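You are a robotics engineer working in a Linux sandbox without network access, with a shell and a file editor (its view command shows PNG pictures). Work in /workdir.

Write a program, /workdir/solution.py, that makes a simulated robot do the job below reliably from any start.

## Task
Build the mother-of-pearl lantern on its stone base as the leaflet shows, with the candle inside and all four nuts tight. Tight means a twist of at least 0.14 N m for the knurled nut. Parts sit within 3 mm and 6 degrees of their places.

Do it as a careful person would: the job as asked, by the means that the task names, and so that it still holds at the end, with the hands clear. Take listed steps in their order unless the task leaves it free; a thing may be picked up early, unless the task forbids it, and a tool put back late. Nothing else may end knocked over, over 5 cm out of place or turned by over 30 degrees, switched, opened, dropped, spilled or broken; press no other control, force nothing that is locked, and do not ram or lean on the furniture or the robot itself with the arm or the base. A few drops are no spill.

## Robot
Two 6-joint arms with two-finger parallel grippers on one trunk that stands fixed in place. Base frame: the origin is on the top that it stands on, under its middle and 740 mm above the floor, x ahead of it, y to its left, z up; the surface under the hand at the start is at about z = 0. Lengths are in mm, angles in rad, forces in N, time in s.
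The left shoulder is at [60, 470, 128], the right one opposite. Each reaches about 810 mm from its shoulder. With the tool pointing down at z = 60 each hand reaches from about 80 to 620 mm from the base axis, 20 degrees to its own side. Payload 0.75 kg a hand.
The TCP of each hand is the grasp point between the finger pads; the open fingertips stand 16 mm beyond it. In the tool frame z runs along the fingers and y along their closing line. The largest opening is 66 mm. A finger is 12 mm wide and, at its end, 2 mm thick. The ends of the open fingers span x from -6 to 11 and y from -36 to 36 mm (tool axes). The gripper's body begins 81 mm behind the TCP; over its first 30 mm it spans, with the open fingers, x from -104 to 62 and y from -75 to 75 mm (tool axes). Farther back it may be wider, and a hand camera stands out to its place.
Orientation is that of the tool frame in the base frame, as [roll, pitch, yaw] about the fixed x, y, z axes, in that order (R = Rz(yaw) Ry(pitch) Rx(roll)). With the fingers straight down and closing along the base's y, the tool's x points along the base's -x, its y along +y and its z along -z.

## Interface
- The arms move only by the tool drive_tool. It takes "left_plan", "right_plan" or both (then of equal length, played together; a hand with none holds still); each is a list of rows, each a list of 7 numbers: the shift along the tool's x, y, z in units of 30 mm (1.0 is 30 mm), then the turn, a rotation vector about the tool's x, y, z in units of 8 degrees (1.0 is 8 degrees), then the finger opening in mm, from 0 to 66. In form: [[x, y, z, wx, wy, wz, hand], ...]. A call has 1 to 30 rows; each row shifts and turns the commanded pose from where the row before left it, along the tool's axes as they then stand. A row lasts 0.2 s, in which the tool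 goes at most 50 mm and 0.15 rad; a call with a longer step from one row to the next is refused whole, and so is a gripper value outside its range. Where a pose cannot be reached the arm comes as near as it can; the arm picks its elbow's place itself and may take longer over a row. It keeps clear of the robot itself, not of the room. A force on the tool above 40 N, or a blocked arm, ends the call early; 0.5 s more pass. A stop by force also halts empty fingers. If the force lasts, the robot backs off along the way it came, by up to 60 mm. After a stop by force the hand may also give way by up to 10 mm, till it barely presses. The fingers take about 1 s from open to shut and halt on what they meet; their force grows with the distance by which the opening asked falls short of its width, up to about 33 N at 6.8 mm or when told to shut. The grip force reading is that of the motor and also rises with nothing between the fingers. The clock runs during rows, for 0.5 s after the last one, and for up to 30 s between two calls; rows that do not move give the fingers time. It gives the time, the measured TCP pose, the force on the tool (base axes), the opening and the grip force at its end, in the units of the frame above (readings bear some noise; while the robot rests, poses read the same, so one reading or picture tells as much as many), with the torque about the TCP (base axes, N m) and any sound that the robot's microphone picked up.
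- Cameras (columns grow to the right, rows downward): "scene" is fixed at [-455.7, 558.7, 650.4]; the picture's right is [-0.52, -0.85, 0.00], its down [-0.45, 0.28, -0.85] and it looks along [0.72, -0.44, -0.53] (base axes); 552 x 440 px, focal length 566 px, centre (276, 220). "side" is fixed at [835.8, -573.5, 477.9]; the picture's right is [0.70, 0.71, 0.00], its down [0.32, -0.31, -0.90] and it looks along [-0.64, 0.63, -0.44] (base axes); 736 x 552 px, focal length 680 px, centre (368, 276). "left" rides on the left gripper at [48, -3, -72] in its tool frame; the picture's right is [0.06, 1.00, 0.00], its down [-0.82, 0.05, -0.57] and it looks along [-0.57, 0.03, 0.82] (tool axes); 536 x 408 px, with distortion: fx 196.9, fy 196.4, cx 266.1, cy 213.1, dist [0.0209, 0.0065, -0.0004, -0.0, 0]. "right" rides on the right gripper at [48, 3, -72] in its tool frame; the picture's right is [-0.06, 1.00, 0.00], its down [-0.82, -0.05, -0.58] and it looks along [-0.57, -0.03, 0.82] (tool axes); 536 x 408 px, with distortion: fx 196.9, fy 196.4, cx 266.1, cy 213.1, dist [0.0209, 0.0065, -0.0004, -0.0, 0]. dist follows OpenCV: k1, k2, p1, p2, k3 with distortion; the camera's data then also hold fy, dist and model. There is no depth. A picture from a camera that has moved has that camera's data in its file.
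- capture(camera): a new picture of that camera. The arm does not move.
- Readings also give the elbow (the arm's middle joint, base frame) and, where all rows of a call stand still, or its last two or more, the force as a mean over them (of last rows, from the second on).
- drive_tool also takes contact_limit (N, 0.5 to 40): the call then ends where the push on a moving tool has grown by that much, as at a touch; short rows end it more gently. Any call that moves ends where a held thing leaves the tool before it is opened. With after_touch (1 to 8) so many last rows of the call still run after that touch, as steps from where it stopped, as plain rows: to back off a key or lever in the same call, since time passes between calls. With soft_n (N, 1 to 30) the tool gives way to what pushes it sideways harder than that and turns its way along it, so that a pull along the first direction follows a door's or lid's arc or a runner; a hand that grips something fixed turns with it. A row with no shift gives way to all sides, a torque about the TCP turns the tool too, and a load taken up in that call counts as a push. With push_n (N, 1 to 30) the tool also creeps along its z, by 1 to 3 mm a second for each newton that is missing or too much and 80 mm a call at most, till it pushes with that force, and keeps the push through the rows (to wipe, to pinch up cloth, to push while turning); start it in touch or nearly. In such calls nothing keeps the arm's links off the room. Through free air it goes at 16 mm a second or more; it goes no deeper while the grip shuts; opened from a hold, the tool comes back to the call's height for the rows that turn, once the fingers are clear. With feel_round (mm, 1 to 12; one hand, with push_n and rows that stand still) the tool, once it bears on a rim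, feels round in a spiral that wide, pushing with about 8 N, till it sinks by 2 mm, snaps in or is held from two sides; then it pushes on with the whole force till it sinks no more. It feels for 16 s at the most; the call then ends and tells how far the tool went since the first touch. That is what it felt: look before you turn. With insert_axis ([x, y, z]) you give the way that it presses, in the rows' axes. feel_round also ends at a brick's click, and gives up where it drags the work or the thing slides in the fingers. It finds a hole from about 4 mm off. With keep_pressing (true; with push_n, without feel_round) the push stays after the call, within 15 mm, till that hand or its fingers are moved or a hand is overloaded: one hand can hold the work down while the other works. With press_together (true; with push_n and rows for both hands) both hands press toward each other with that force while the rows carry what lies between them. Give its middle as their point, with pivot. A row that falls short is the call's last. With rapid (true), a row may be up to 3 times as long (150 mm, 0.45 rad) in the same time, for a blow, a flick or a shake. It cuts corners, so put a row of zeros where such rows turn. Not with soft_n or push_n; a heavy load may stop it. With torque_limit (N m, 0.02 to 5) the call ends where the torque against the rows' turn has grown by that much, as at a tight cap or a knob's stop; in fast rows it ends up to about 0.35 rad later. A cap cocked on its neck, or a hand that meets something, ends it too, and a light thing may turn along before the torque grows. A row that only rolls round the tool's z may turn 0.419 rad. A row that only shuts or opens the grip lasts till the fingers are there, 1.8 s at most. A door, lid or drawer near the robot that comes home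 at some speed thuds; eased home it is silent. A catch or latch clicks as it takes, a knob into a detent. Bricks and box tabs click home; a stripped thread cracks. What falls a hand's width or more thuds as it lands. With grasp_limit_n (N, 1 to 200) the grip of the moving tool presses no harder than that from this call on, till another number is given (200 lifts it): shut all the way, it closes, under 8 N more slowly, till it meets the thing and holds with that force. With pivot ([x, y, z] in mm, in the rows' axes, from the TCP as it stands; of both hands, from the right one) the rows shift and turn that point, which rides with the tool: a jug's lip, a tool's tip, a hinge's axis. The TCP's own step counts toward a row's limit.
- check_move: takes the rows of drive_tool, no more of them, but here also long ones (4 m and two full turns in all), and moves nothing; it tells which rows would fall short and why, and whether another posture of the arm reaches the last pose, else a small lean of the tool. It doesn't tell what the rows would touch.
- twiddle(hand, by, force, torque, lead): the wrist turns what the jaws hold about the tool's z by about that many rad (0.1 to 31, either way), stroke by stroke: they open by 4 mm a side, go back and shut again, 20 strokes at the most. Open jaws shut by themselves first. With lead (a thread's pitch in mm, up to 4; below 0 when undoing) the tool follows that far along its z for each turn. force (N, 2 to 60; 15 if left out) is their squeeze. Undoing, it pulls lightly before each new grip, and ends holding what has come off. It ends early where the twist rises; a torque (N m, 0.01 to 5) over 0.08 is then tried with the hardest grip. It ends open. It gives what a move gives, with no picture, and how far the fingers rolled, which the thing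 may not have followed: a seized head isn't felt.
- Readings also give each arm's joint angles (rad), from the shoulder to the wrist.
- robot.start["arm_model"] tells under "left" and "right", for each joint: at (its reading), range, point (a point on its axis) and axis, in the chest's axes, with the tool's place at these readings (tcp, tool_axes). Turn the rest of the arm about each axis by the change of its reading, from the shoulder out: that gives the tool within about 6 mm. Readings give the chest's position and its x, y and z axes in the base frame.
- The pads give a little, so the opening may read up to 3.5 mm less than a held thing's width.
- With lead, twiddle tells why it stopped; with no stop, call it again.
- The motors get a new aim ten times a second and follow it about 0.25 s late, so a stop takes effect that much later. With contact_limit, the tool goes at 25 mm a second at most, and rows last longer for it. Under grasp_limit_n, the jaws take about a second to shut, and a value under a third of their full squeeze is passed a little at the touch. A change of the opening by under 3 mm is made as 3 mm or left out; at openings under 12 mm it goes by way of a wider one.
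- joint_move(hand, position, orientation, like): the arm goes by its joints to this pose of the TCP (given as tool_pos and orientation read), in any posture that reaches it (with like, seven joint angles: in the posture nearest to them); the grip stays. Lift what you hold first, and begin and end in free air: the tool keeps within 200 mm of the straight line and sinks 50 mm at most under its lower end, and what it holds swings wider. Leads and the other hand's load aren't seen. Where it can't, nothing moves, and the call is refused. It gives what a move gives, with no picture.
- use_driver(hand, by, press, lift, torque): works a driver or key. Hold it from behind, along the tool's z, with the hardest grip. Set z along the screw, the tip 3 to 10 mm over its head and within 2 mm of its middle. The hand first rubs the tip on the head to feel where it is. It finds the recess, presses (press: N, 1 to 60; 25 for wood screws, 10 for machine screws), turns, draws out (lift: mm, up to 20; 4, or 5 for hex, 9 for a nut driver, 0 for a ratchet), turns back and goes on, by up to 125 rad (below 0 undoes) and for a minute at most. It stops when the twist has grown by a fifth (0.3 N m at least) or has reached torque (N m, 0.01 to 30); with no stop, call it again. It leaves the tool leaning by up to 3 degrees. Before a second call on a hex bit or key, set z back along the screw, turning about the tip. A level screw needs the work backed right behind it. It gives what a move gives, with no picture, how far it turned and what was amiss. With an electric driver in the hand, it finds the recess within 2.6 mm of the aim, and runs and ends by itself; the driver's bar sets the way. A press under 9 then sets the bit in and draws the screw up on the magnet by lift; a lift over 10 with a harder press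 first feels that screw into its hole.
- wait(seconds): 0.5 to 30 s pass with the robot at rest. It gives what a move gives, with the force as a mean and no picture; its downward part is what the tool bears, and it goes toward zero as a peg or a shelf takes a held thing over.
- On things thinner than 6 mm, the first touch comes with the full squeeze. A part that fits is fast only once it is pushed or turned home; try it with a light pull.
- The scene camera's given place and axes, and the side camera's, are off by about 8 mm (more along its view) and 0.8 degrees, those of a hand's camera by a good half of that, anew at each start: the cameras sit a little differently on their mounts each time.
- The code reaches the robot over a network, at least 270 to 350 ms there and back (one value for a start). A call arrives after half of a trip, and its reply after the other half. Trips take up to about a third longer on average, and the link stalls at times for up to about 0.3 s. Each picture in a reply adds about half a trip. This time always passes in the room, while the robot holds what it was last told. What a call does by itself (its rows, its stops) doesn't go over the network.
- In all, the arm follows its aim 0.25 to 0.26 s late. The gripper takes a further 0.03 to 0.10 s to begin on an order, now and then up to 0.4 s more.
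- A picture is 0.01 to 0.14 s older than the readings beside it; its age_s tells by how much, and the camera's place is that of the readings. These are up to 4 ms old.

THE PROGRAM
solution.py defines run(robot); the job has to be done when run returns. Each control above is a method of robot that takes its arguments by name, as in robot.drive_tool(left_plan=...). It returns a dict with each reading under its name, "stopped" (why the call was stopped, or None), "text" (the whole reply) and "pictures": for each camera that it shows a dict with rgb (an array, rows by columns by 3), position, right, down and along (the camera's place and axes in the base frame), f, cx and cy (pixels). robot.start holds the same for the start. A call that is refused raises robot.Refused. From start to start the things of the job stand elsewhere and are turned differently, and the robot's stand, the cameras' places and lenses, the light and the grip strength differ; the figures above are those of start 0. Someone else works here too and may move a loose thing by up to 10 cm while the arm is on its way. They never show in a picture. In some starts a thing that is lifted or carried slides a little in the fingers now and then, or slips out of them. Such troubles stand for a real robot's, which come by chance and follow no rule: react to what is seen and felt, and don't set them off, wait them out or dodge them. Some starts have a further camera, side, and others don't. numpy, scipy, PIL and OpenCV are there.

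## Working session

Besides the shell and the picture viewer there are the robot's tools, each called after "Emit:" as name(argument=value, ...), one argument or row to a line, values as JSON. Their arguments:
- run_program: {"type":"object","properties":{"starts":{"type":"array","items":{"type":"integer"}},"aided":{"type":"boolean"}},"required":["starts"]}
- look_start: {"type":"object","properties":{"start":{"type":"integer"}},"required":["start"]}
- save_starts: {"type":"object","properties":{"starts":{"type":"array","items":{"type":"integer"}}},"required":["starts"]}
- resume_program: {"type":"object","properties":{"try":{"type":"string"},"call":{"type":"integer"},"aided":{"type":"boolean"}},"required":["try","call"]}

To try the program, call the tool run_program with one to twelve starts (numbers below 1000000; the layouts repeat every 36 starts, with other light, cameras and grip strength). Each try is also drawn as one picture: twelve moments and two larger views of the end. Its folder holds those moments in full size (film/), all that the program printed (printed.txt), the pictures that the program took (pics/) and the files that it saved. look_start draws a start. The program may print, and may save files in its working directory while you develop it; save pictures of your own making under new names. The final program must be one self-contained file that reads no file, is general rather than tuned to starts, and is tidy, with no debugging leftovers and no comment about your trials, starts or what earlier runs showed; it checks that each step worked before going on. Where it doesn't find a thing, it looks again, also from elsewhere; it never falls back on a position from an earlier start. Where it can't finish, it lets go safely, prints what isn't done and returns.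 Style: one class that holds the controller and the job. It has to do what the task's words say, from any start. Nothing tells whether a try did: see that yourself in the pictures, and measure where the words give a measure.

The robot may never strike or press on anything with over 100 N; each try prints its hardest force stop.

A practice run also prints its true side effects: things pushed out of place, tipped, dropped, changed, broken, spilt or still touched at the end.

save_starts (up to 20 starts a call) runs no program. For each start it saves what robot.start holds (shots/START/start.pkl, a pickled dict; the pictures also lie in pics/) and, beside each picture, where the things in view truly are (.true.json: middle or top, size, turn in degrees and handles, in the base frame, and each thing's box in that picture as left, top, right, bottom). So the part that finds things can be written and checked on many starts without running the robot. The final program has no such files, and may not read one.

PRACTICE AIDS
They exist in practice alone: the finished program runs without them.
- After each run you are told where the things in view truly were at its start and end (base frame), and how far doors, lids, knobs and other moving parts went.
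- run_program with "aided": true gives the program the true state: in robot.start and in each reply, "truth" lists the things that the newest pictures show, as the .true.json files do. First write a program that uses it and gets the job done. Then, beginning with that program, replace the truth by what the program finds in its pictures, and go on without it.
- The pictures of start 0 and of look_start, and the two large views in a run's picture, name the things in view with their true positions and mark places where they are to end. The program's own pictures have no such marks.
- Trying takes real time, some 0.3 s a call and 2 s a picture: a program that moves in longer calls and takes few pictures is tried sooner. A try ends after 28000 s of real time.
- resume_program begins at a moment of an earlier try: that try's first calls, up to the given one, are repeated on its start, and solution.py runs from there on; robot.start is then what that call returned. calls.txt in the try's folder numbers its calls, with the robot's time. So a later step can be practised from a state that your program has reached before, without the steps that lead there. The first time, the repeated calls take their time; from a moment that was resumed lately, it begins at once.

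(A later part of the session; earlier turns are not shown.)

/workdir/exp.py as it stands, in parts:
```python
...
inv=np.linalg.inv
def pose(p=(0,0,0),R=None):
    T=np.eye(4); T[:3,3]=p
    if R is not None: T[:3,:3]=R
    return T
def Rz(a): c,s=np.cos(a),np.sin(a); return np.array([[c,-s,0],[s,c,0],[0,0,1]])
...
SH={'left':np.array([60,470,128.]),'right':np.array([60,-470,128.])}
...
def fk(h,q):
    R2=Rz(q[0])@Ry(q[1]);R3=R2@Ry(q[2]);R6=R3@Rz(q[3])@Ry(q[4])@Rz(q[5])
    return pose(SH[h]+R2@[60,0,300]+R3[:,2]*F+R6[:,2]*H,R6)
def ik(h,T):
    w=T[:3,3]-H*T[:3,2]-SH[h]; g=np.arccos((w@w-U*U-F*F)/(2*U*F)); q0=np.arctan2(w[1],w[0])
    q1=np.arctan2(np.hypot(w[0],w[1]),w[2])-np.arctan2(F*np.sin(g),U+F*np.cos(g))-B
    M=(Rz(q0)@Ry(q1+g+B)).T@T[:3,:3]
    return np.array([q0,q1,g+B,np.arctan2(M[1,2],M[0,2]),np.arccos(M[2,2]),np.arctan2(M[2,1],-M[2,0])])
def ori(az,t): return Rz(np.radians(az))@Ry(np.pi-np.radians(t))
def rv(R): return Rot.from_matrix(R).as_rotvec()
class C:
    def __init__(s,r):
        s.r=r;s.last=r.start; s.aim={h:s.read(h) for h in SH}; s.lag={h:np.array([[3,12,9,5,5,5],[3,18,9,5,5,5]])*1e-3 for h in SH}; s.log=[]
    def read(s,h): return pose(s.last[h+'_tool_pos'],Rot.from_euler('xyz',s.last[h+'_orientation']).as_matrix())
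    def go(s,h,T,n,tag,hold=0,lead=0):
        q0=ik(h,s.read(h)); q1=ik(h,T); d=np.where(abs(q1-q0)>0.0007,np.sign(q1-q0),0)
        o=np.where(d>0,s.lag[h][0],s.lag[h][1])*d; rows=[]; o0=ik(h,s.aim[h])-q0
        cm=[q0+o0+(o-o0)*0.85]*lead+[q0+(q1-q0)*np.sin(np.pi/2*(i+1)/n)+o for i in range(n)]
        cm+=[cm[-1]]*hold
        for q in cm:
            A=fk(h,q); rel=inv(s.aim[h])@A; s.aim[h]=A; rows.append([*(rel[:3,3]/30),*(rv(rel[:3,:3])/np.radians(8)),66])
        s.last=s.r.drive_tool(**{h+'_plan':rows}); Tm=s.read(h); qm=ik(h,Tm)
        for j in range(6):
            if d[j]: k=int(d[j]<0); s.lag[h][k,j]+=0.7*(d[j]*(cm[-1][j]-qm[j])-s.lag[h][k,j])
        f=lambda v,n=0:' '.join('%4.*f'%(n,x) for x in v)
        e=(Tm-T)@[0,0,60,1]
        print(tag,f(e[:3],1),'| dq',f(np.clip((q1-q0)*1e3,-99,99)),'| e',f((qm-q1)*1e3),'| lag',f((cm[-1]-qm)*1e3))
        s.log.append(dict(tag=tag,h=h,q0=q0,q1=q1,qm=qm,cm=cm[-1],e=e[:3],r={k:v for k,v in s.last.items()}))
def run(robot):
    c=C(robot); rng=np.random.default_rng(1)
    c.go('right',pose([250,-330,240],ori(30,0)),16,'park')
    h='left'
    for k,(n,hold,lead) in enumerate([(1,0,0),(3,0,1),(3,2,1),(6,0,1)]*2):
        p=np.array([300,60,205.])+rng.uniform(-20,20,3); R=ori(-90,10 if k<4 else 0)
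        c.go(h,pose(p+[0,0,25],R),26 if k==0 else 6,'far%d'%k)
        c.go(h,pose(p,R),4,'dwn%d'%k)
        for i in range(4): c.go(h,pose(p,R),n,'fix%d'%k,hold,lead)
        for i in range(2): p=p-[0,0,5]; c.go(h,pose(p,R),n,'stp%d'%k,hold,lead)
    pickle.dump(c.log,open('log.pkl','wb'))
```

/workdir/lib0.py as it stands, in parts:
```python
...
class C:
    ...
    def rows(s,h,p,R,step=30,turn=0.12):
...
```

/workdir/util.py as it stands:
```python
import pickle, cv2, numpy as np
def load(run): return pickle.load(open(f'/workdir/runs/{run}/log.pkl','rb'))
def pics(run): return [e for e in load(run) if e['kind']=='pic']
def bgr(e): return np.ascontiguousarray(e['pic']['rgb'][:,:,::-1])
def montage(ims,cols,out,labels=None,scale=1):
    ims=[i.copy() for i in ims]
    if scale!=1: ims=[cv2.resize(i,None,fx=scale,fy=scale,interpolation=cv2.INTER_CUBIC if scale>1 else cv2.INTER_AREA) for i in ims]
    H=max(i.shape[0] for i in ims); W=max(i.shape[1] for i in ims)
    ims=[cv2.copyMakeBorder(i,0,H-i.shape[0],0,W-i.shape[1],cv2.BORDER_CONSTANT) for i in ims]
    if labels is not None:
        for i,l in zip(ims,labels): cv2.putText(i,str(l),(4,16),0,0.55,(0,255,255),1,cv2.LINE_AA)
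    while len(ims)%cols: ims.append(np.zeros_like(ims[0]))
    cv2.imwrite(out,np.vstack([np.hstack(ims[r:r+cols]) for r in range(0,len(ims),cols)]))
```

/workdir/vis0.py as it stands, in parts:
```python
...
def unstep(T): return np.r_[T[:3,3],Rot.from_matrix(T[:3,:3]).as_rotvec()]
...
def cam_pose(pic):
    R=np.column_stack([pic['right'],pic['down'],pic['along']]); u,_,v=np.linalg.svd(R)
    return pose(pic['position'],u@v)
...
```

Emit:
run_program(
  starts=[0],
)

```text
start 0: the program ran to its end; ended at 158 s after 120 calls; force stops 0; side effects: none; picture: runs/008_start0/film.png
truly, at the start (base frame, mm): candle cup middle [158.0, 177.0, 10.0], turned -43.0 degrees; pillar candle middle [370.0, 475.0, 20.0], turned -20.0 degrees; corner post middle [293.0, 359.0, 64.0], turned -91.0 degrees; corner post middle [292.0, 305.0, 64.0], turned -91.0 degrees; corner post middle [290.0, 251.0, 64.0], turned -91.0 degrees; corner post middle [289.0, 197.0, 64.0], turned -91.0 degrees; carved panel middle [380.0, 304.0, 25.0], turned 0.0 degrees; carved panel middle [380.0, 258.0, 25.0], turned 0.0 degrees; carved panel middle [380.0, 212.0, 25.0], turned 0.0 degrees; carved panel middle [380.0, 166.0, 25.0], turned 0.0 degrees; shell pane middle [379.0, -128.0, 34.0], turned -4.0 degrees; shell pane middle [376.0, -174.0, 34.0], turned -4.0 degrees; shell pane middle [373.0, -220.0, 34.0], turned -4.0 degrees; shell pane middle [370.0, -266.0, 34.0], turned -4.0 degrees; top frame middle [232.0, -315.0, 19.0], turned -79.0 degrees; copper cowl middle [118.0, 323.0, 26.0], turned 162.0 degrees
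truly, at the end (base frame, mm): candle cup middle [158.0, 177.0, 10.0], turned -43.0 degrees; pillar candle middle [370.0, 475.0, 20.0], turned -20.0 degrees; corner post middle [293.0, 359.0, 64.0], turned -91.0 degrees; corner post middle [292.0, 305.0, 64.0], turned -91.0 degrees; corner post middle [290.0, 251.0, 64.0], turned -91.0 degrees; corner post middle [289.0, 197.0, 64.0], turned -91.0 degrees; carved panel middle [380.0, 304.0, 25.0], turned 0.0 degrees; carved panel middle [380.0, 258.0, 25.0], turned 0.0 degrees; carved panel middle [380.0, 212.0, 25.0], turned 0.0 degrees; carved panel middle [380.0, 166.0, 25.0], turned 0.0 degrees; shell pane middle [379.0, -128.0, 34.0], turned -4.0 degrees; shell pane middle [376.0, -174.0, 34.0], turned -4.0 degrees; shell pane middle [373.0, -220.0, 34.0], turned -4.0 degrees; shell pane middle [370.0, -266.0, 34.0], turned -4.0 degrees; top frame middle [232.0, -315.0, 19.0], turned -79.0 degrees; copper cowl middle [118.0, 323.0, 26.0], turned 162.0 degrees
10.7   38.7    1.1  -35.4    0.5 99.9
slow2    0.0    0.0   80.0    0.0  -80.0    0.0 |   -0.3   10.5   86.3    0.0  -81.3   -1.4 101.1
slow2    0.0    0.0   40.0    0.0  -40.0    0.0 |   -0.6   11.6   58.2    0.9  -46.3   -3.5 102.3
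slow2    0.0    0.0    0.0    0.0    0.0    0.0 |   -0.6   11.5   21.4    0.7   -9.0   -0.9 103.5
slow5    0.0    0.0   40.0    0.0  -40.0    0.0 |   -0.7   10.8   44.4    0.4  -39.7   -2.8 105.3
slow5    0.0    0.0   80.0    0.0  -80.0    0.0 |    0.1   11.7   82.7   -0.1  -77.6    3.7 107.2
slow5    0.0    0.0   40.0    0.0  -40.0    0.0 |   -0.3   11.6   59.9    0.9  -48.0    2.9 109.0
slow5    0.0    0.0    0.0    0.0    0.0    0.0 |   -0.4   13.0   15.8    0.0   -5.7    0.0 110.8
slow5    0.0    0.0   40.0    0.0  -40.0    0.0 |    0.0   12.1   43.5    0.1  -39.8    0.0 112.6
slow5    0.0    0.0   80.0    0.0  -80.0    0.0 |   -0.0   11.5   82.4   -0.4  -78.2    1.7 114.4
slow5    0.0    0.0   40.0    0.0  -40.0    0.0 |   -0.0   12.7   55.4    0.4  -45.4    3.0 116.3
slow5    0.0    0.0    0.0    0.0    0.0    0.0 |   -0.3   12.7   20.1    0.3   -7.5   -0.6 118.1
slow10    0.0    0.0   40.0    0.0  -40.0    0.0 |    0.4   12.4   41.2   -1.1  -39.5    0.4 120.9
slow10    0.0    0.0   80.0    0.0  -80.0    0.0 |   -0.2   12.8   83.9    0.5  -79.1    3.5 123.7
slow10    0.0    0.0   40.0    0.0  -40.0    0.0 |   -0.4   14.5   55.1    0.7  -44.7    2.7 126.5
slow10    0.0    0.0    0.0    0.0    0.0    0.0 |    0.5   12.7   21.5   -1.2   -9.2    0.6 129.3
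slow10    0.0    0.0   40.0    0.0  -40.0    0.0 |    0.3   13.4   43.2    0.0  -40.8    0.4 132.2
slow10    0.0    0.0   80.0    0.0  -80.0    0.0 |    0.1   12.9   84.9   -0.2  -79.7    2.1 135.0
slow10    0.0    0.0   40.0    0.0  -40.0    0.0 |    0.0   13.5   60.6    0.3  -47.8    2.5 137.8
slow10    0.0    0.0    0.0    0.0    0.0    0.0 |    0.2   12.8   17.2   -0.6   -7.7    0.8 140.6
jm    0.2   13.7   15.0   -0.6   -6.3    0.7 141.6
away   60.0   60.0   60.0   60.0   60.0   60.0 |   55.8   61.1   63.7   59.6   53.5   55.3 144.8
jm    3.7   41.9   15.9    4.5    5.5    7.3 145.9
away  -60.0  -60.0  -60.0  -60.0  -60.0  -60.0 |  -56.8  -19.4  -47.7  -55.4  -50.8  -55.9 149.2
jm   -3.5    3.4   -2.1   -3.3   -5.7   -1.1 150.2
away   60.0   60.0   60.0   60.0   60.0   60.0 |   55.8   61.6   60.9   58.4   54.1   53.4 153.5
jm    4.1   41.8   15.3    4.7    5.9    5.7 154.7
away  -60.0  -60.0  -60.0  -60.0  -60.0  -60.0 |  -58.1  -21.1  -44.0  -54.4  -56.9  -58.0 157.9
```

```bash
cd /workdir && head -112 runs/008_start0/printed.txt | cut -c1-150
```

```text
park  0.2 -0.3  0.8 | dq  -99  -99   99   -0  -52  -99 | e   -6  -11    6    4   -8   -6 | lag    3   -7    3   -4    3    1
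jm    2.2   42.6   -1.8    3.6    6.0   -9.0 6.0
jm    2.0   42.3   -1.4    3.4    6.0   -7.3 7.1
time_s: 7.1
left_tool_pos: [302.4, 59.2, 185.1]
left_orientation: [-3.118, 0.133, 1.583]
left_ft_force: [10.7, -16.8, 4.9]
left_torque: [0.37, 0.08, 0.01]
left_opening: 66.1
left_finger_force: 0.1
left_joint angles: [1.0, 0.344, 0.0, 1.251, 0.089, 1.447, -0.567]
left_elbow: [145.1, 338.0, 391.0]
right_tool_pos: [249.4, -331.3, 240.4]
right_orientation: [3.136, 0.01, -2.618]
right_ft_force: [7.2, 5.8, 4.7]
right_torque: [-0.25, 0.15, -0.04]
right_opening: 66.1
right_finger_force: 0.1
right_joint angles: [0.628, -0.417, 0.0, 1.943, 0.005, 1.606, 0.105]
right_elbow: [5.9, -508.9, 426.0]
chest position: [0.1, -0.1, 128.0]
chest axes: [[1.0, 0.0, 0.0], [0.0, 1.0, 0.0], [0.0, 0.0, 1.0]]
ramp    0.0    0.0    0.0    0.0    0.0    0.0 |    1.9   41.8   -0.9    3.4    6.0   -7.4 8.1
ramp    1.0    3.0    2.0    1.5    1.5    1.5 |    1.5   41.5    2.8    4.5    3.2   -4.6 9.1
ramp    2.0    6.0    4.0    3.0    3.0    3.0 |    1.3   42.0    9.8    4.2   -0.5   -2.2 10.1
ramp    3.0    9.0    6.0    4.5    4.5    4.5 |    1.5   40.9   11.4    3.5    1.8   -2.0 11.1
ramp    4.0   12.0    8.0    6.0    6.0    6.0 |    1.8   40.1   11.7    4.3    5.7    7.1 12.2
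ramp    5.0   15.0   10.0    7.5    7.5    7.5 |    1.7   40.4   11.0    7.1    6.6    6.5 13.2
ramp    6.0   18.0   12.0    9.0    9.0    9.0 |    4.9   40.3   11.5    6.9    6.5    9.7 14.2
ramp    7.0   21.0   14.0   10.5   10.5   10.5 |    5.2   38.5   17.0   12.8    4.8   11.5 15.2
ramp    8.0   24.0   16.0   12.0   12.0   12.0 |    5.4   38.8   17.6   12.2    6.9   11.8 16.2
ramp    9.0   27.0   18.0   13.5   13.5   13.5 |    6.4   39.6   20.2   14.8    7.6   12.7 17.2
ramp   10.0   30.0   20.0   15.0   15.0   15.0 |    7.7   39.7   21.1   15.0   19.8   13.7 18.3
ramp   11.0   33.0   22.0   16.5   16.5   16.5 |    9.0   39.9   23.7   16.0   18.8   15.0 19.3
ramp   12.0   36.0   24.0   18.0   18.0   18.0 |    8.9   40.9   25.2   18.8   20.4   14.7 20.3
ramp   13.0   39.0   26.0   19.5   19.5   19.5 |   10.4   44.8   27.7   18.9   20.0   16.5 21.3
ramp   14.0   42.0   28.0   21.0   21.0   21.0 |   12.4   49.0   30.2   18.8   17.1   18.9 22.3
ramp   15.0   45.0   30.0   22.5   22.5   22.5 |   13.8   51.3   32.2   18.2   19.3   20.5 23.4
ramp   14.0   42.0   28.0   21.0   21.0   21.0 |   13.1   52.4   32.2   21.6   23.1   19.3 24.4
ramp   13.0   39.0   26.0   19.5   19.5   19.5 |   13.0   52.7   31.7   21.6   23.3   19.2 25.4
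ramp   12.0   36.0   24.0   18.0   18.0   18.0 |   13.1   53.2   30.7   21.0   19.3   19.4 26.4
ramp   11.0   33.0   22.0   16.5   16.5   16.5 |   13.2   52.5   31.3   19.8   17.9   21.7 27.4
ramp   10.0   30.0   20.0   15.0   15.0   15.0 |   10.0   53.4   24.8   21.1   21.2   17.0 28.4
ramp    9.0   27.0   18.0   13.5   13.5   13.5 |   10.5   52.3   26.9   15.7   10.7   18.6 29.4
ramp    8.0   24.0   16.0   12.0   12.0   12.0 |   10.2   52.3   26.4   15.8   11.0   18.2 30.5
ramp    7.0   21.0   14.0   10.5   10.5   10.5 |    9.5   51.8   25.1   13.1   13.2   11.8 31.5
ramp    6.0   18.0   12.0    9.0    9.0    9.0 |    9.1   52.0   23.4   11.0   11.2    9.6 32.5
ramp    5.0   15.0   10.0    7.5    7.5    7.5 |    7.8   50.5   22.8   10.5    8.8   10.4 33.5
ramp    4.0   12.0    8.0    6.0    6.0    6.0 |    7.3   50.8   15.4    8.7   11.1    8.7 34.5
ramp    3.0    9.0    6.0    4.5    4.5    4.5 |    5.6   51.6   12.9    8.3   11.8    7.0 35.5
ramp    2.0    6.0    4.0    3.0    3.0    3.0 |    3.3   46.4   12.0    4.1    3.8    6.1 36.5
ramp    1.0    3.0    2.0    1.5    1.5    1.5 |    3.0   45.5    7.3    4.7    6.7    5.3 37.6
ramp    0.0    0.0    0.0    0.0    0.0    0.0 |    1.4   44.5    7.1    2.6    4.4    4.9 38.6
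ramp   -1.0   -3.0   -2.0   -1.5   -1.5   -1.5 |    0.7   37.2    6.9   -1.1   -0.0    2.3 39.6
ramp   -2.0   -6.0   -4.0   -3.0   -3.0   -3.0 |    0.2   37.0    1.7   -1.1    1.8    2.4 40.6
ramp   -3.0   -9.0   -6.0   -4.5   -4.5   -4.5 |   -1.4   31.6    1.0   -1.6   -2.5    1.5 41.6
ramp   -4.0  -12.0   -8.0   -6.0   -6.0   -6.0 |   -1.7   31.6   -0.2   -2.1   -1.1   -8.7 42.6
ramp   -5.0  -15.0  -10.0   -7.5   -7.5   -7.5 |   -4.6   27.5    0.2   -1.9   -4.7   -9.0 43.7
ramp   -6.0  -18.0  -12.0   -9.0   -9.0   -9.0 |   -4.4   25.2   -6.8   -6.3   -5.6   -6.9 44.7
ramp   -7.0  -21.0  -14.0  -10.5  -10.5  -10.5 |   -4.8   24.8   -9.0   -6.2   -5.4   -9.5 45.7
ramp   -8.0  -24.0  -16.0  -12.0  -12.0  -12.0 |   -4.6   18.6  -11.3  -10.6  -10.6   -7.5 46.7
ramp   -9.0  -27.0  -18.0  -13.5  -13.5  -13.5 |   -5.6   17.1  -12.2  -10.1   -8.7  -10.7 47.8
ramp  -10.0  -30.0  -20.0  -15.0  -15.0  -15.0 |   -5.5   12.7  -15.5  -13.3  -11.9  -10.9 48.9
ramp  -11.0  -33.0  -22.0  -16.5  -16.5  -16.5 |   -7.5   12.4  -16.5  -14.1  -12.5  -12.9 49.9
ramp  -12.0  -36.0  -24.0  -18.0  -18.0  -18.0 |   -8.1    2.1  -13.9  -16.9  -17.2  -13.8 50.9
ramp  -13.0  -39.0  -26.0  -19.5  -19.5  -19.5 |   -8.2    2.7  -22.3  -17.0  -12.8  -12.9 52.0
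ramp  -14.0  -42.0  -28.0  -21.0  -21.0  -21.0 |  -11.1    1.7  -25.3  -16.5  -11.5  -16.2 53.0
ramp  -15.0  -45.0  -30.0  -22.5  -22.5  -22.5 |  -12.7   -1.6  -26.9  -19.1  -19.1  -17.9 54.0
ramp  -14.0  -42.0  -28.0  -21.0  -21.0  -21.0 |  -12.8   -2.6  -27.1  -19.0  -17.9  -18.2 55.1
ramp  -13.0  -39.0  -26.0  -19.5  -19.5  -19.5 |  -12.9   -3.1  -26.4  -19.0  -18.2  -18.3 56.1
ramp  -12.0  -36.0  -24.0  -18.0  -18.0  -18.0 |  -12.8   -5.0  -21.3  -16.4  -17.0  -18.1 57.1
ramp  -11.0  -33.0  -22.0  -16.5  -16.5  -16.5 |  -13.1   -4.0  -23.4  -15.3  -14.3  -18.8 58.1
ramp  -10.0  -30.0  -20.0  -15.0  -15.0  -15.0 |  -12.3   -5.7  -16.7  -13.0  -17.2  -17.7 59.1
ramp   -9.0  -27.0  -18.0  -13.5  -13.5  -13.5 |  -11.6   -4.1  -17.9  -13.6  -12.5  -16.9 60.2
ramp   -8.0  -24.0  -16.0  -12.0  -12.0  -12.0 |  -10.4   -5.1  -16.4  -13.8  -12.9  -15.6 61.2
ramp   -7.0  -21.0  -14.0  -10.5  -10.5  -10.5 |   -9.9   -4.4  -14.7   -6.3  -11.7  -14.0 62.2
ramp   -6.0  -18.0  -12.0   -9.0   -9.0   -9.0 |   -8.3   -5.2   -9.3   -5.5  -13.3  -14.0 63.2
ramp   -5.0  -15.0  -10.0   -7.5   -7.5   -7.5 |   -7.5   -5.3   -7.3   -4.4  -11.1  -13.1 64.2
ramp   -4.0  -12.0   -8.0   -6.0   -6.0   -6.0 |   -6.2   -5.7   -2.2   -4.3   -6.5  -13.4 65.2
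ramp   -3.0   -9.0   -6.0   -4.5   -4.5   -4.5 |   -5.4   -5.2   -2.5   -4.8   -6.4  -10.6 66.3
ramp   -2.0   -6.0   -4.0   -3.0   -3.0   -3.0 |   -2.0    0.3   -2.9   -5.4   -2.8    0.3 67.3
ramp   -1.0   -3.0   -2.0   -1.5   -1.5   -1.5 |   -2.0    3.7   -4.1   -4.9   -0.6    0.4 68.3
ramp    0.0    0.0    0.0    0.0    0.0    0.0 |   -1.4    5.9    0.6    1.7   -1.0   -0.2 69.3
step2    0.0    0.0   15.0    0.0    0.0    0.0 |   -1.5    7.3   14.3    1.7    0.4   -0.0 70.3
step2    0.0    0.0   30.0    0.0    0.0    0.0 |   -1.0    6.6   29.2    0.4   -1.0   -0.2 71.4
step2    0.0    0.0   45.0    0.0    0.0    0.0 |   -0.6    7.0   44.0   -0.7   -1.3   -0.4 72.4
step2    0.0    0.0   30.0    0.0    0.0    0.0 |   -0.4    7.2   43.8    1.2   -0.1    0.5 73.4
step2    0.0    0.0   15.0    0.0    0.0    0.0 |   -1.0    7.9   27.3    1.5    1.2   -0.4 74.4
step2    0.0    0.0    0.0    0.0    0.0    0.0 |   -0.1    8.0    8.2   -1.0    5.2   -0.7 75.4
step2    0.0    0.0  -15.0    0.0    0.0    0.0 |    0.1    8.0   -3.9   -1.2    4.5    0.4 76.5
step2    0.0    0.0    0.0    0.0    0.0    0.0 |    0.3    8.2   -3.9    0.5    3.2    0.4 77.5
step2    0.0    0.0   15.0    0.0    0.0    0.0 |    0.2    8.3   17.2    0.4   -1.3    1.2 78.5
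step2    0.0    0.0    0.0    0.0    0.0    0.0 |    0.4    9.0   13.1    0.4    2.0    1.1 79.5
step2    0.0    0.0   15.0    0.0    0.0    0.0 |   -0.5    8.8   18.8    0.7   -1.4    0.6 80.5
step2    0.0    0.0    0.0    0.0    0.0    0.0 |   -0.0    8.9   15.7    1.6    1.1    0.7 81.6
step4    0.0    0.0    0.0    0.0   15.0    0.0 |   -0.7    9.8   13.7    3.1    9.6   -1.4 82.6
step4    0.0    0.0    0.0    0.0   30.0    0.0 |   -1.0    9.4   13.7   -0.6   26.7   -0.6 83.6
step4    0.0    0.0    0.0    0.0   45.0    0.0 |    0.1    8.3   15.7   -0.2   33.7   -0.6 84.6
step4    0.0    0.0    0.0    0.0   30.0    0.0 |   -1.0    9.8   11.9    0.6   29.6   -1.8 85.6
step4    0.0    0.0    0.0    0.0   15.0    0.0 |   -1.0    9.9   11.2    0.4   24.4   -1.7 86.6
step4    0.0    0.0    0.0    0.0    0.0    0.0 |   -0.6    9.1   11.6   -0.1    7.2   -2.0 87.7
step4    0.0    0.0    0.0    0.0  -15.0    0.0 |   -0.2   10.2    9.4   -1.3   -6.3   -1.4 88.7
step4    0.0    0.0    0.0    0.0    0.0    0.0 |   -0.4   10.0    9.4   -0.4   -6.6   -1.7 89.7
step4    0.0    0.0    0.0    0.0   15.0    0.0 |   -0.9   10.6    8.8    1.6   11.1   -2.6 90.7
step4    0.0    0.0    0.0    0.0    0.0    0.0 |   -1.2   10.3    9.8    3.8    6.6   -2.1 91.7
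step4    0.0    0.0    0.0    0.0   15.0    0.0 |   -0.4   11.5    7.2    2.5   13.5   -1.3 92.8
step4    0.0    0.0    0.0    0.0    0.0    0.0 |   -0.1   11.4    8.1    0.8    4.3   -1.7 93.8
slow2    0.0    0.0   40.0    0.0  -40.0    0.0 |    0.2   10.3   39.4   -0.1  -33.8    1.7 95.0
slow2    0.0    0.0   80.0    0.0  -80.0    0.0 |   -0.0   10.8   85.5   -0.3  -80.6    0.9 96.2
slow2    0.0    0.0   40.0    0.0  -40.0    0.0 |    0.5   10.9   55.9   -0.8  -44.5    1.6 97.4
slow2    0.0    0.0    0.0    0.0    0.0    0.0 |   -0.1   11.1   17.7    0.5   -4.7    0.2 98.7
slow2    0.0    0.0   40.0    0.0  -40.0    0.0 |   -0.7   10.7   38.7    1.1  -35.4    0.5 99.9
```

```bash
cd /workdir && python - <<'E'
from exp import *
from util import *
from vis0 import cam_pose,unstep
np.set_printoptions(suppress=True,linewidth=160,precision=1)
L=load('007_start0'); D=[]
for e in L[1:]:
    q=np.array(e['r']['left_joint angles'])[[0,1,3,4,5,6]]*[-1,1,1,1,1,1]
    D.append(np.r_[q,e['qm']])
D=np.array(D); print(D[:3].round(3)*1000)
for j in range(6):
    a=np.polyfit(D[:,j],D[:,6+j],1); print(j,a.round(3)*1000,np.std(np.polyval(a,D[:,j])-D[:,6+j])*1000)
X=[]
for e in pics('004_start0'):
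    if e['cam']=='left':
        r=e['r'];T=pose(r['left_tool_pos'],Rot.from_euler('xyz',r['left_orientation']).as_matrix()); X.append(inv(T)@cam_pose(e['pic']))
for x in X[:14]: print(unstep(inv(X[0])@x)*[1,1,1,1e3,1e3,1e3])
print('pairs')
for e in load('004_start0')[:22]:
    r=e['r']; print(e['kind'],r['left_tool_pos'],np.array(r['left_orientation'])*1000,np.array(r['left_joint angles'])*1000)
E
```

```text
[[-981.  253. 1300.   98. 1454. -597. -980.  250. 1303.  -98. 1454.  597.]
 [-977.  246. 1379.  101. 1374. -609. -977.  244. 1381. -102. 1372.  608.]
 [-977.  246. 1379.   94. 1367. -602. -977.  244. 1382.  -94. 1366.  602.]]
0 [1006.    6.] 0.6483681799499842
1 [1000.   -2.] 0.8742990662846297
2 [1001.    1.] 1.1456582077120652
3 [-1003.    -0.] 0.7504133073710124
4 [1000.   -1.] 1.1715636414542714
5 [-1003.    -2.] 0.8712905467911208
[-0.  0. -0. -0.  0. -0.]
[-0.   0.1  0.1  0.5  0.3  0.3]
[-0.1  0.   0.  -0.6  1.   0.7]
[-0.2 -0.3  0.1 -1.1  2.1  0.8]
[-0.2 -0.1 -0.1  0.4  1.8  0.4]
[-0.2 -0.   0.   0.7  2.   0.3]
[ 0.5  0.1  0.  -0.6 -0.2  0.3]
[ 0.2  0.5  0.2 -1.8  0.3  0.1]
[-0.  -0.4 -0.2 -0.9 -0.3  1.4]
[ 0.8  0.1  0.1 -1.7  0.1 -0.4]
[ 0.4  0.5  0.2  0.3  1.2 -1.2]
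[ 1.1  0.1  0.4 -1.4  0.7 -0.4]
[ 1.1  0.1  0.2 -2.1  1.  -1. ]
[ 0.8  0.2  0.  -1.9  0.3 -0.3]
pairs
move [333.8, 120.5, 270.9] [ 3131.    -7. -3141.] [ 906.  346.    0.  953.    0. 1855.  906.]
move [333.9, 120.5, 271.0] [ 3131.    -7. -3141.] [ 906.  346.    0.  953.    0. 1855.  906.]
pic [333.9, 120.6, 271.2] [ 3131.    -7. -3141.] [ 906.  346.    0.  953.    0. 1857.  906.]
move [333.9, 120.6, 271.2] [ 3131.    -7. -3141.] [ 906.  346.    0.  953.    0. 1857.  906.]
pic [333.8, 120.6, 271.1] [ 3131.    -7. -3141.] [ 906.  346.    0.  953.    0. 1857.  906.]
move [333.6, 120.8, 271.2] [ 3131.    -9. -3141.] [ 906.  346.    0.  953.    0. 1859.  906.]
pic [333.6, 120.8, 271.2] [ 3131.    -9. -3141.] [ 906.  346.    0.  951.    0. 1859.  906.]
move [334.4, 119.8, 270.4] [ 3134.    -5. -3142.] [ 906.  346.    0.  955.    2. 1850.  906.]
pic [334.4, 119.8, 270.2] [ 3135.    -7. -3142.] [ 906.  346.    0.  956.    0. 1850.  906.]
move [334.1, 120.2, 270.1] [ 3133.    -7. -3142.] [ 906.  346.    0.  956.    0. 1852.  906.]
pic [334.1, 120.2, 270.3] [ 3133.    -7. -3142.] [ 906.  346.    0.  955.    2. 1854.  906.]
move [334.1, 120.2, 270.4] [ 3133.    -7. -3142.] [ 906.  346.    0.  955.    2. 1854.  906.]
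pic [334.1, 120.3, 270.4] [ 3133.    -7. -3142.] [ 906.  346.    0.  955.    2. 1854.  906.]
move [334.1, 120.3, 270.4] [ 3133.    -9. -3142.] [ 906.  346.    0.  955.    2. 1854.  906.]
move [314.7, 62.4, 216.0] [3140.    5. 2100.] [1012.  445.    0.  986.   -2. 1707.  -30.]
pic [314.6, 61.5, 215.6] [3140.    7. 2098.] [1014.  445.    0.  984.   -2. 1705.  -31.]
move [313.8, 23.2, 183.9] [3140.    4. 2091.] [1054.  588.    0.  852.   -2. 1700.    3.]
pic [314.5, 22.1, 184.0] [3140.    5. 2091.] [1056.  593.    0.  845.   -2. 1700.    3.]
move [301.5, 18.5, 170.0] [3122.   -7. 3140.] [1080.  593.    0.  892.   -2. 1677. 1079.]
pic [301.2, 18.6, 169.9] [ 3122.    -7. -3141.] [1082.  592.    0.  892.   -3. 1677. 1080.]
move [314.7, 27.5, 167.7] [-3135.   148.  1574.] [1016.  459.    0. 1131.   84. 1431. -559.]
pic [314.7, 27.6, 167.9] [-3135.   148.  1574.] [1016.  457.    0. 1131.   84. 1431. -559.]
```

```bash
cd /workdir
cat > dev.py <<'E'


# ---- development only: record every call ----
import pickle as _pickle
class _Recorder:
    def __init__(self, robot):
        self._r = robot; self.Refused = robot.Refused; self.start = robot.start; self.calls = []
    def __getattr__(self, name):
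        def call(**kw):
            try:
                out = getattr(self._r, name)(**kw)
            except self.Refused as e:
                self.calls.append((name, kw, 'REFUSED ' + str(e))); raise
            slim = dict(out); slim['pictures'] = {c: {k: v for k, v in p.items() if k != 'rgb'} for c, p in out.get('pictures', {}).items()}
            self.calls.append((name, kw, slim))
            return out
        return call
_run = run
def run(robot):
    rec = _Recorder(robot)
    try:
        _run(rec)
    finally:
        _pickle.dump((robot.start, rec.calls), open('calls.pkl', 'wb'))
E
python - <<'E'
src=open('exp.py').read()
head=src[:src.index('class C:')]
open('solution.py','w').write(head+'''
def run(robot):
    log=[]
    for h,sg in (('right',1),('left',-1)):
        aim=None
        for r,az,z,t,roll in [(440,62,280,0,0),(400,80,260,0,25),(250,80,280,-10,0),(440,40,280,-10,-30),(440,10,280,0,0),(420,-15,240,15,20),(250,25,280,0,0),(250,-20,250,0,0),(300,20,250,0,0)]:
            a=np.radians(az*sg); T=pose([60+r*np.cos(a),SH[h][1]+r*np.sin(a),z],ori(az*sg,t)@Rz(np.radians(roll*sg))); q1=ik(h,T)
            if aim is None:
                last=robot.joint_move(hand=h,position=list(T[:3,3]),orientation=list(Rot.from_matrix(T[:3,:3]).as_euler('xyz'))); aim=T; q0=q1
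            else:
                q0=ik(h,aim); rows=[]; n=20
                for i in range(n):
                    A=fk(h,q0+(q1-q0)*(1-np.cos(np.pi*(i+1)/n))/2); rel=inv(aim)@A; aim=A; rows.append([*(rel[:3,3]/30),*(rv(rel[:3,:3])/np.radians(8)),66])
                last=robot.drive_tool(**{h+'_plan':rows})
            Tm=pose(last[h+'_tool_pos'],Rot.from_euler('xyz',last[h+'_orientation']).as_matrix())
            log.append((h,q0,q1,ik(h,Tm)))
            robot.capture(camera=h)
    pickle.dump(log,open('log.pkl','wb'))
'''+open('dev.py').read())
E
```

```text
(no output)
```

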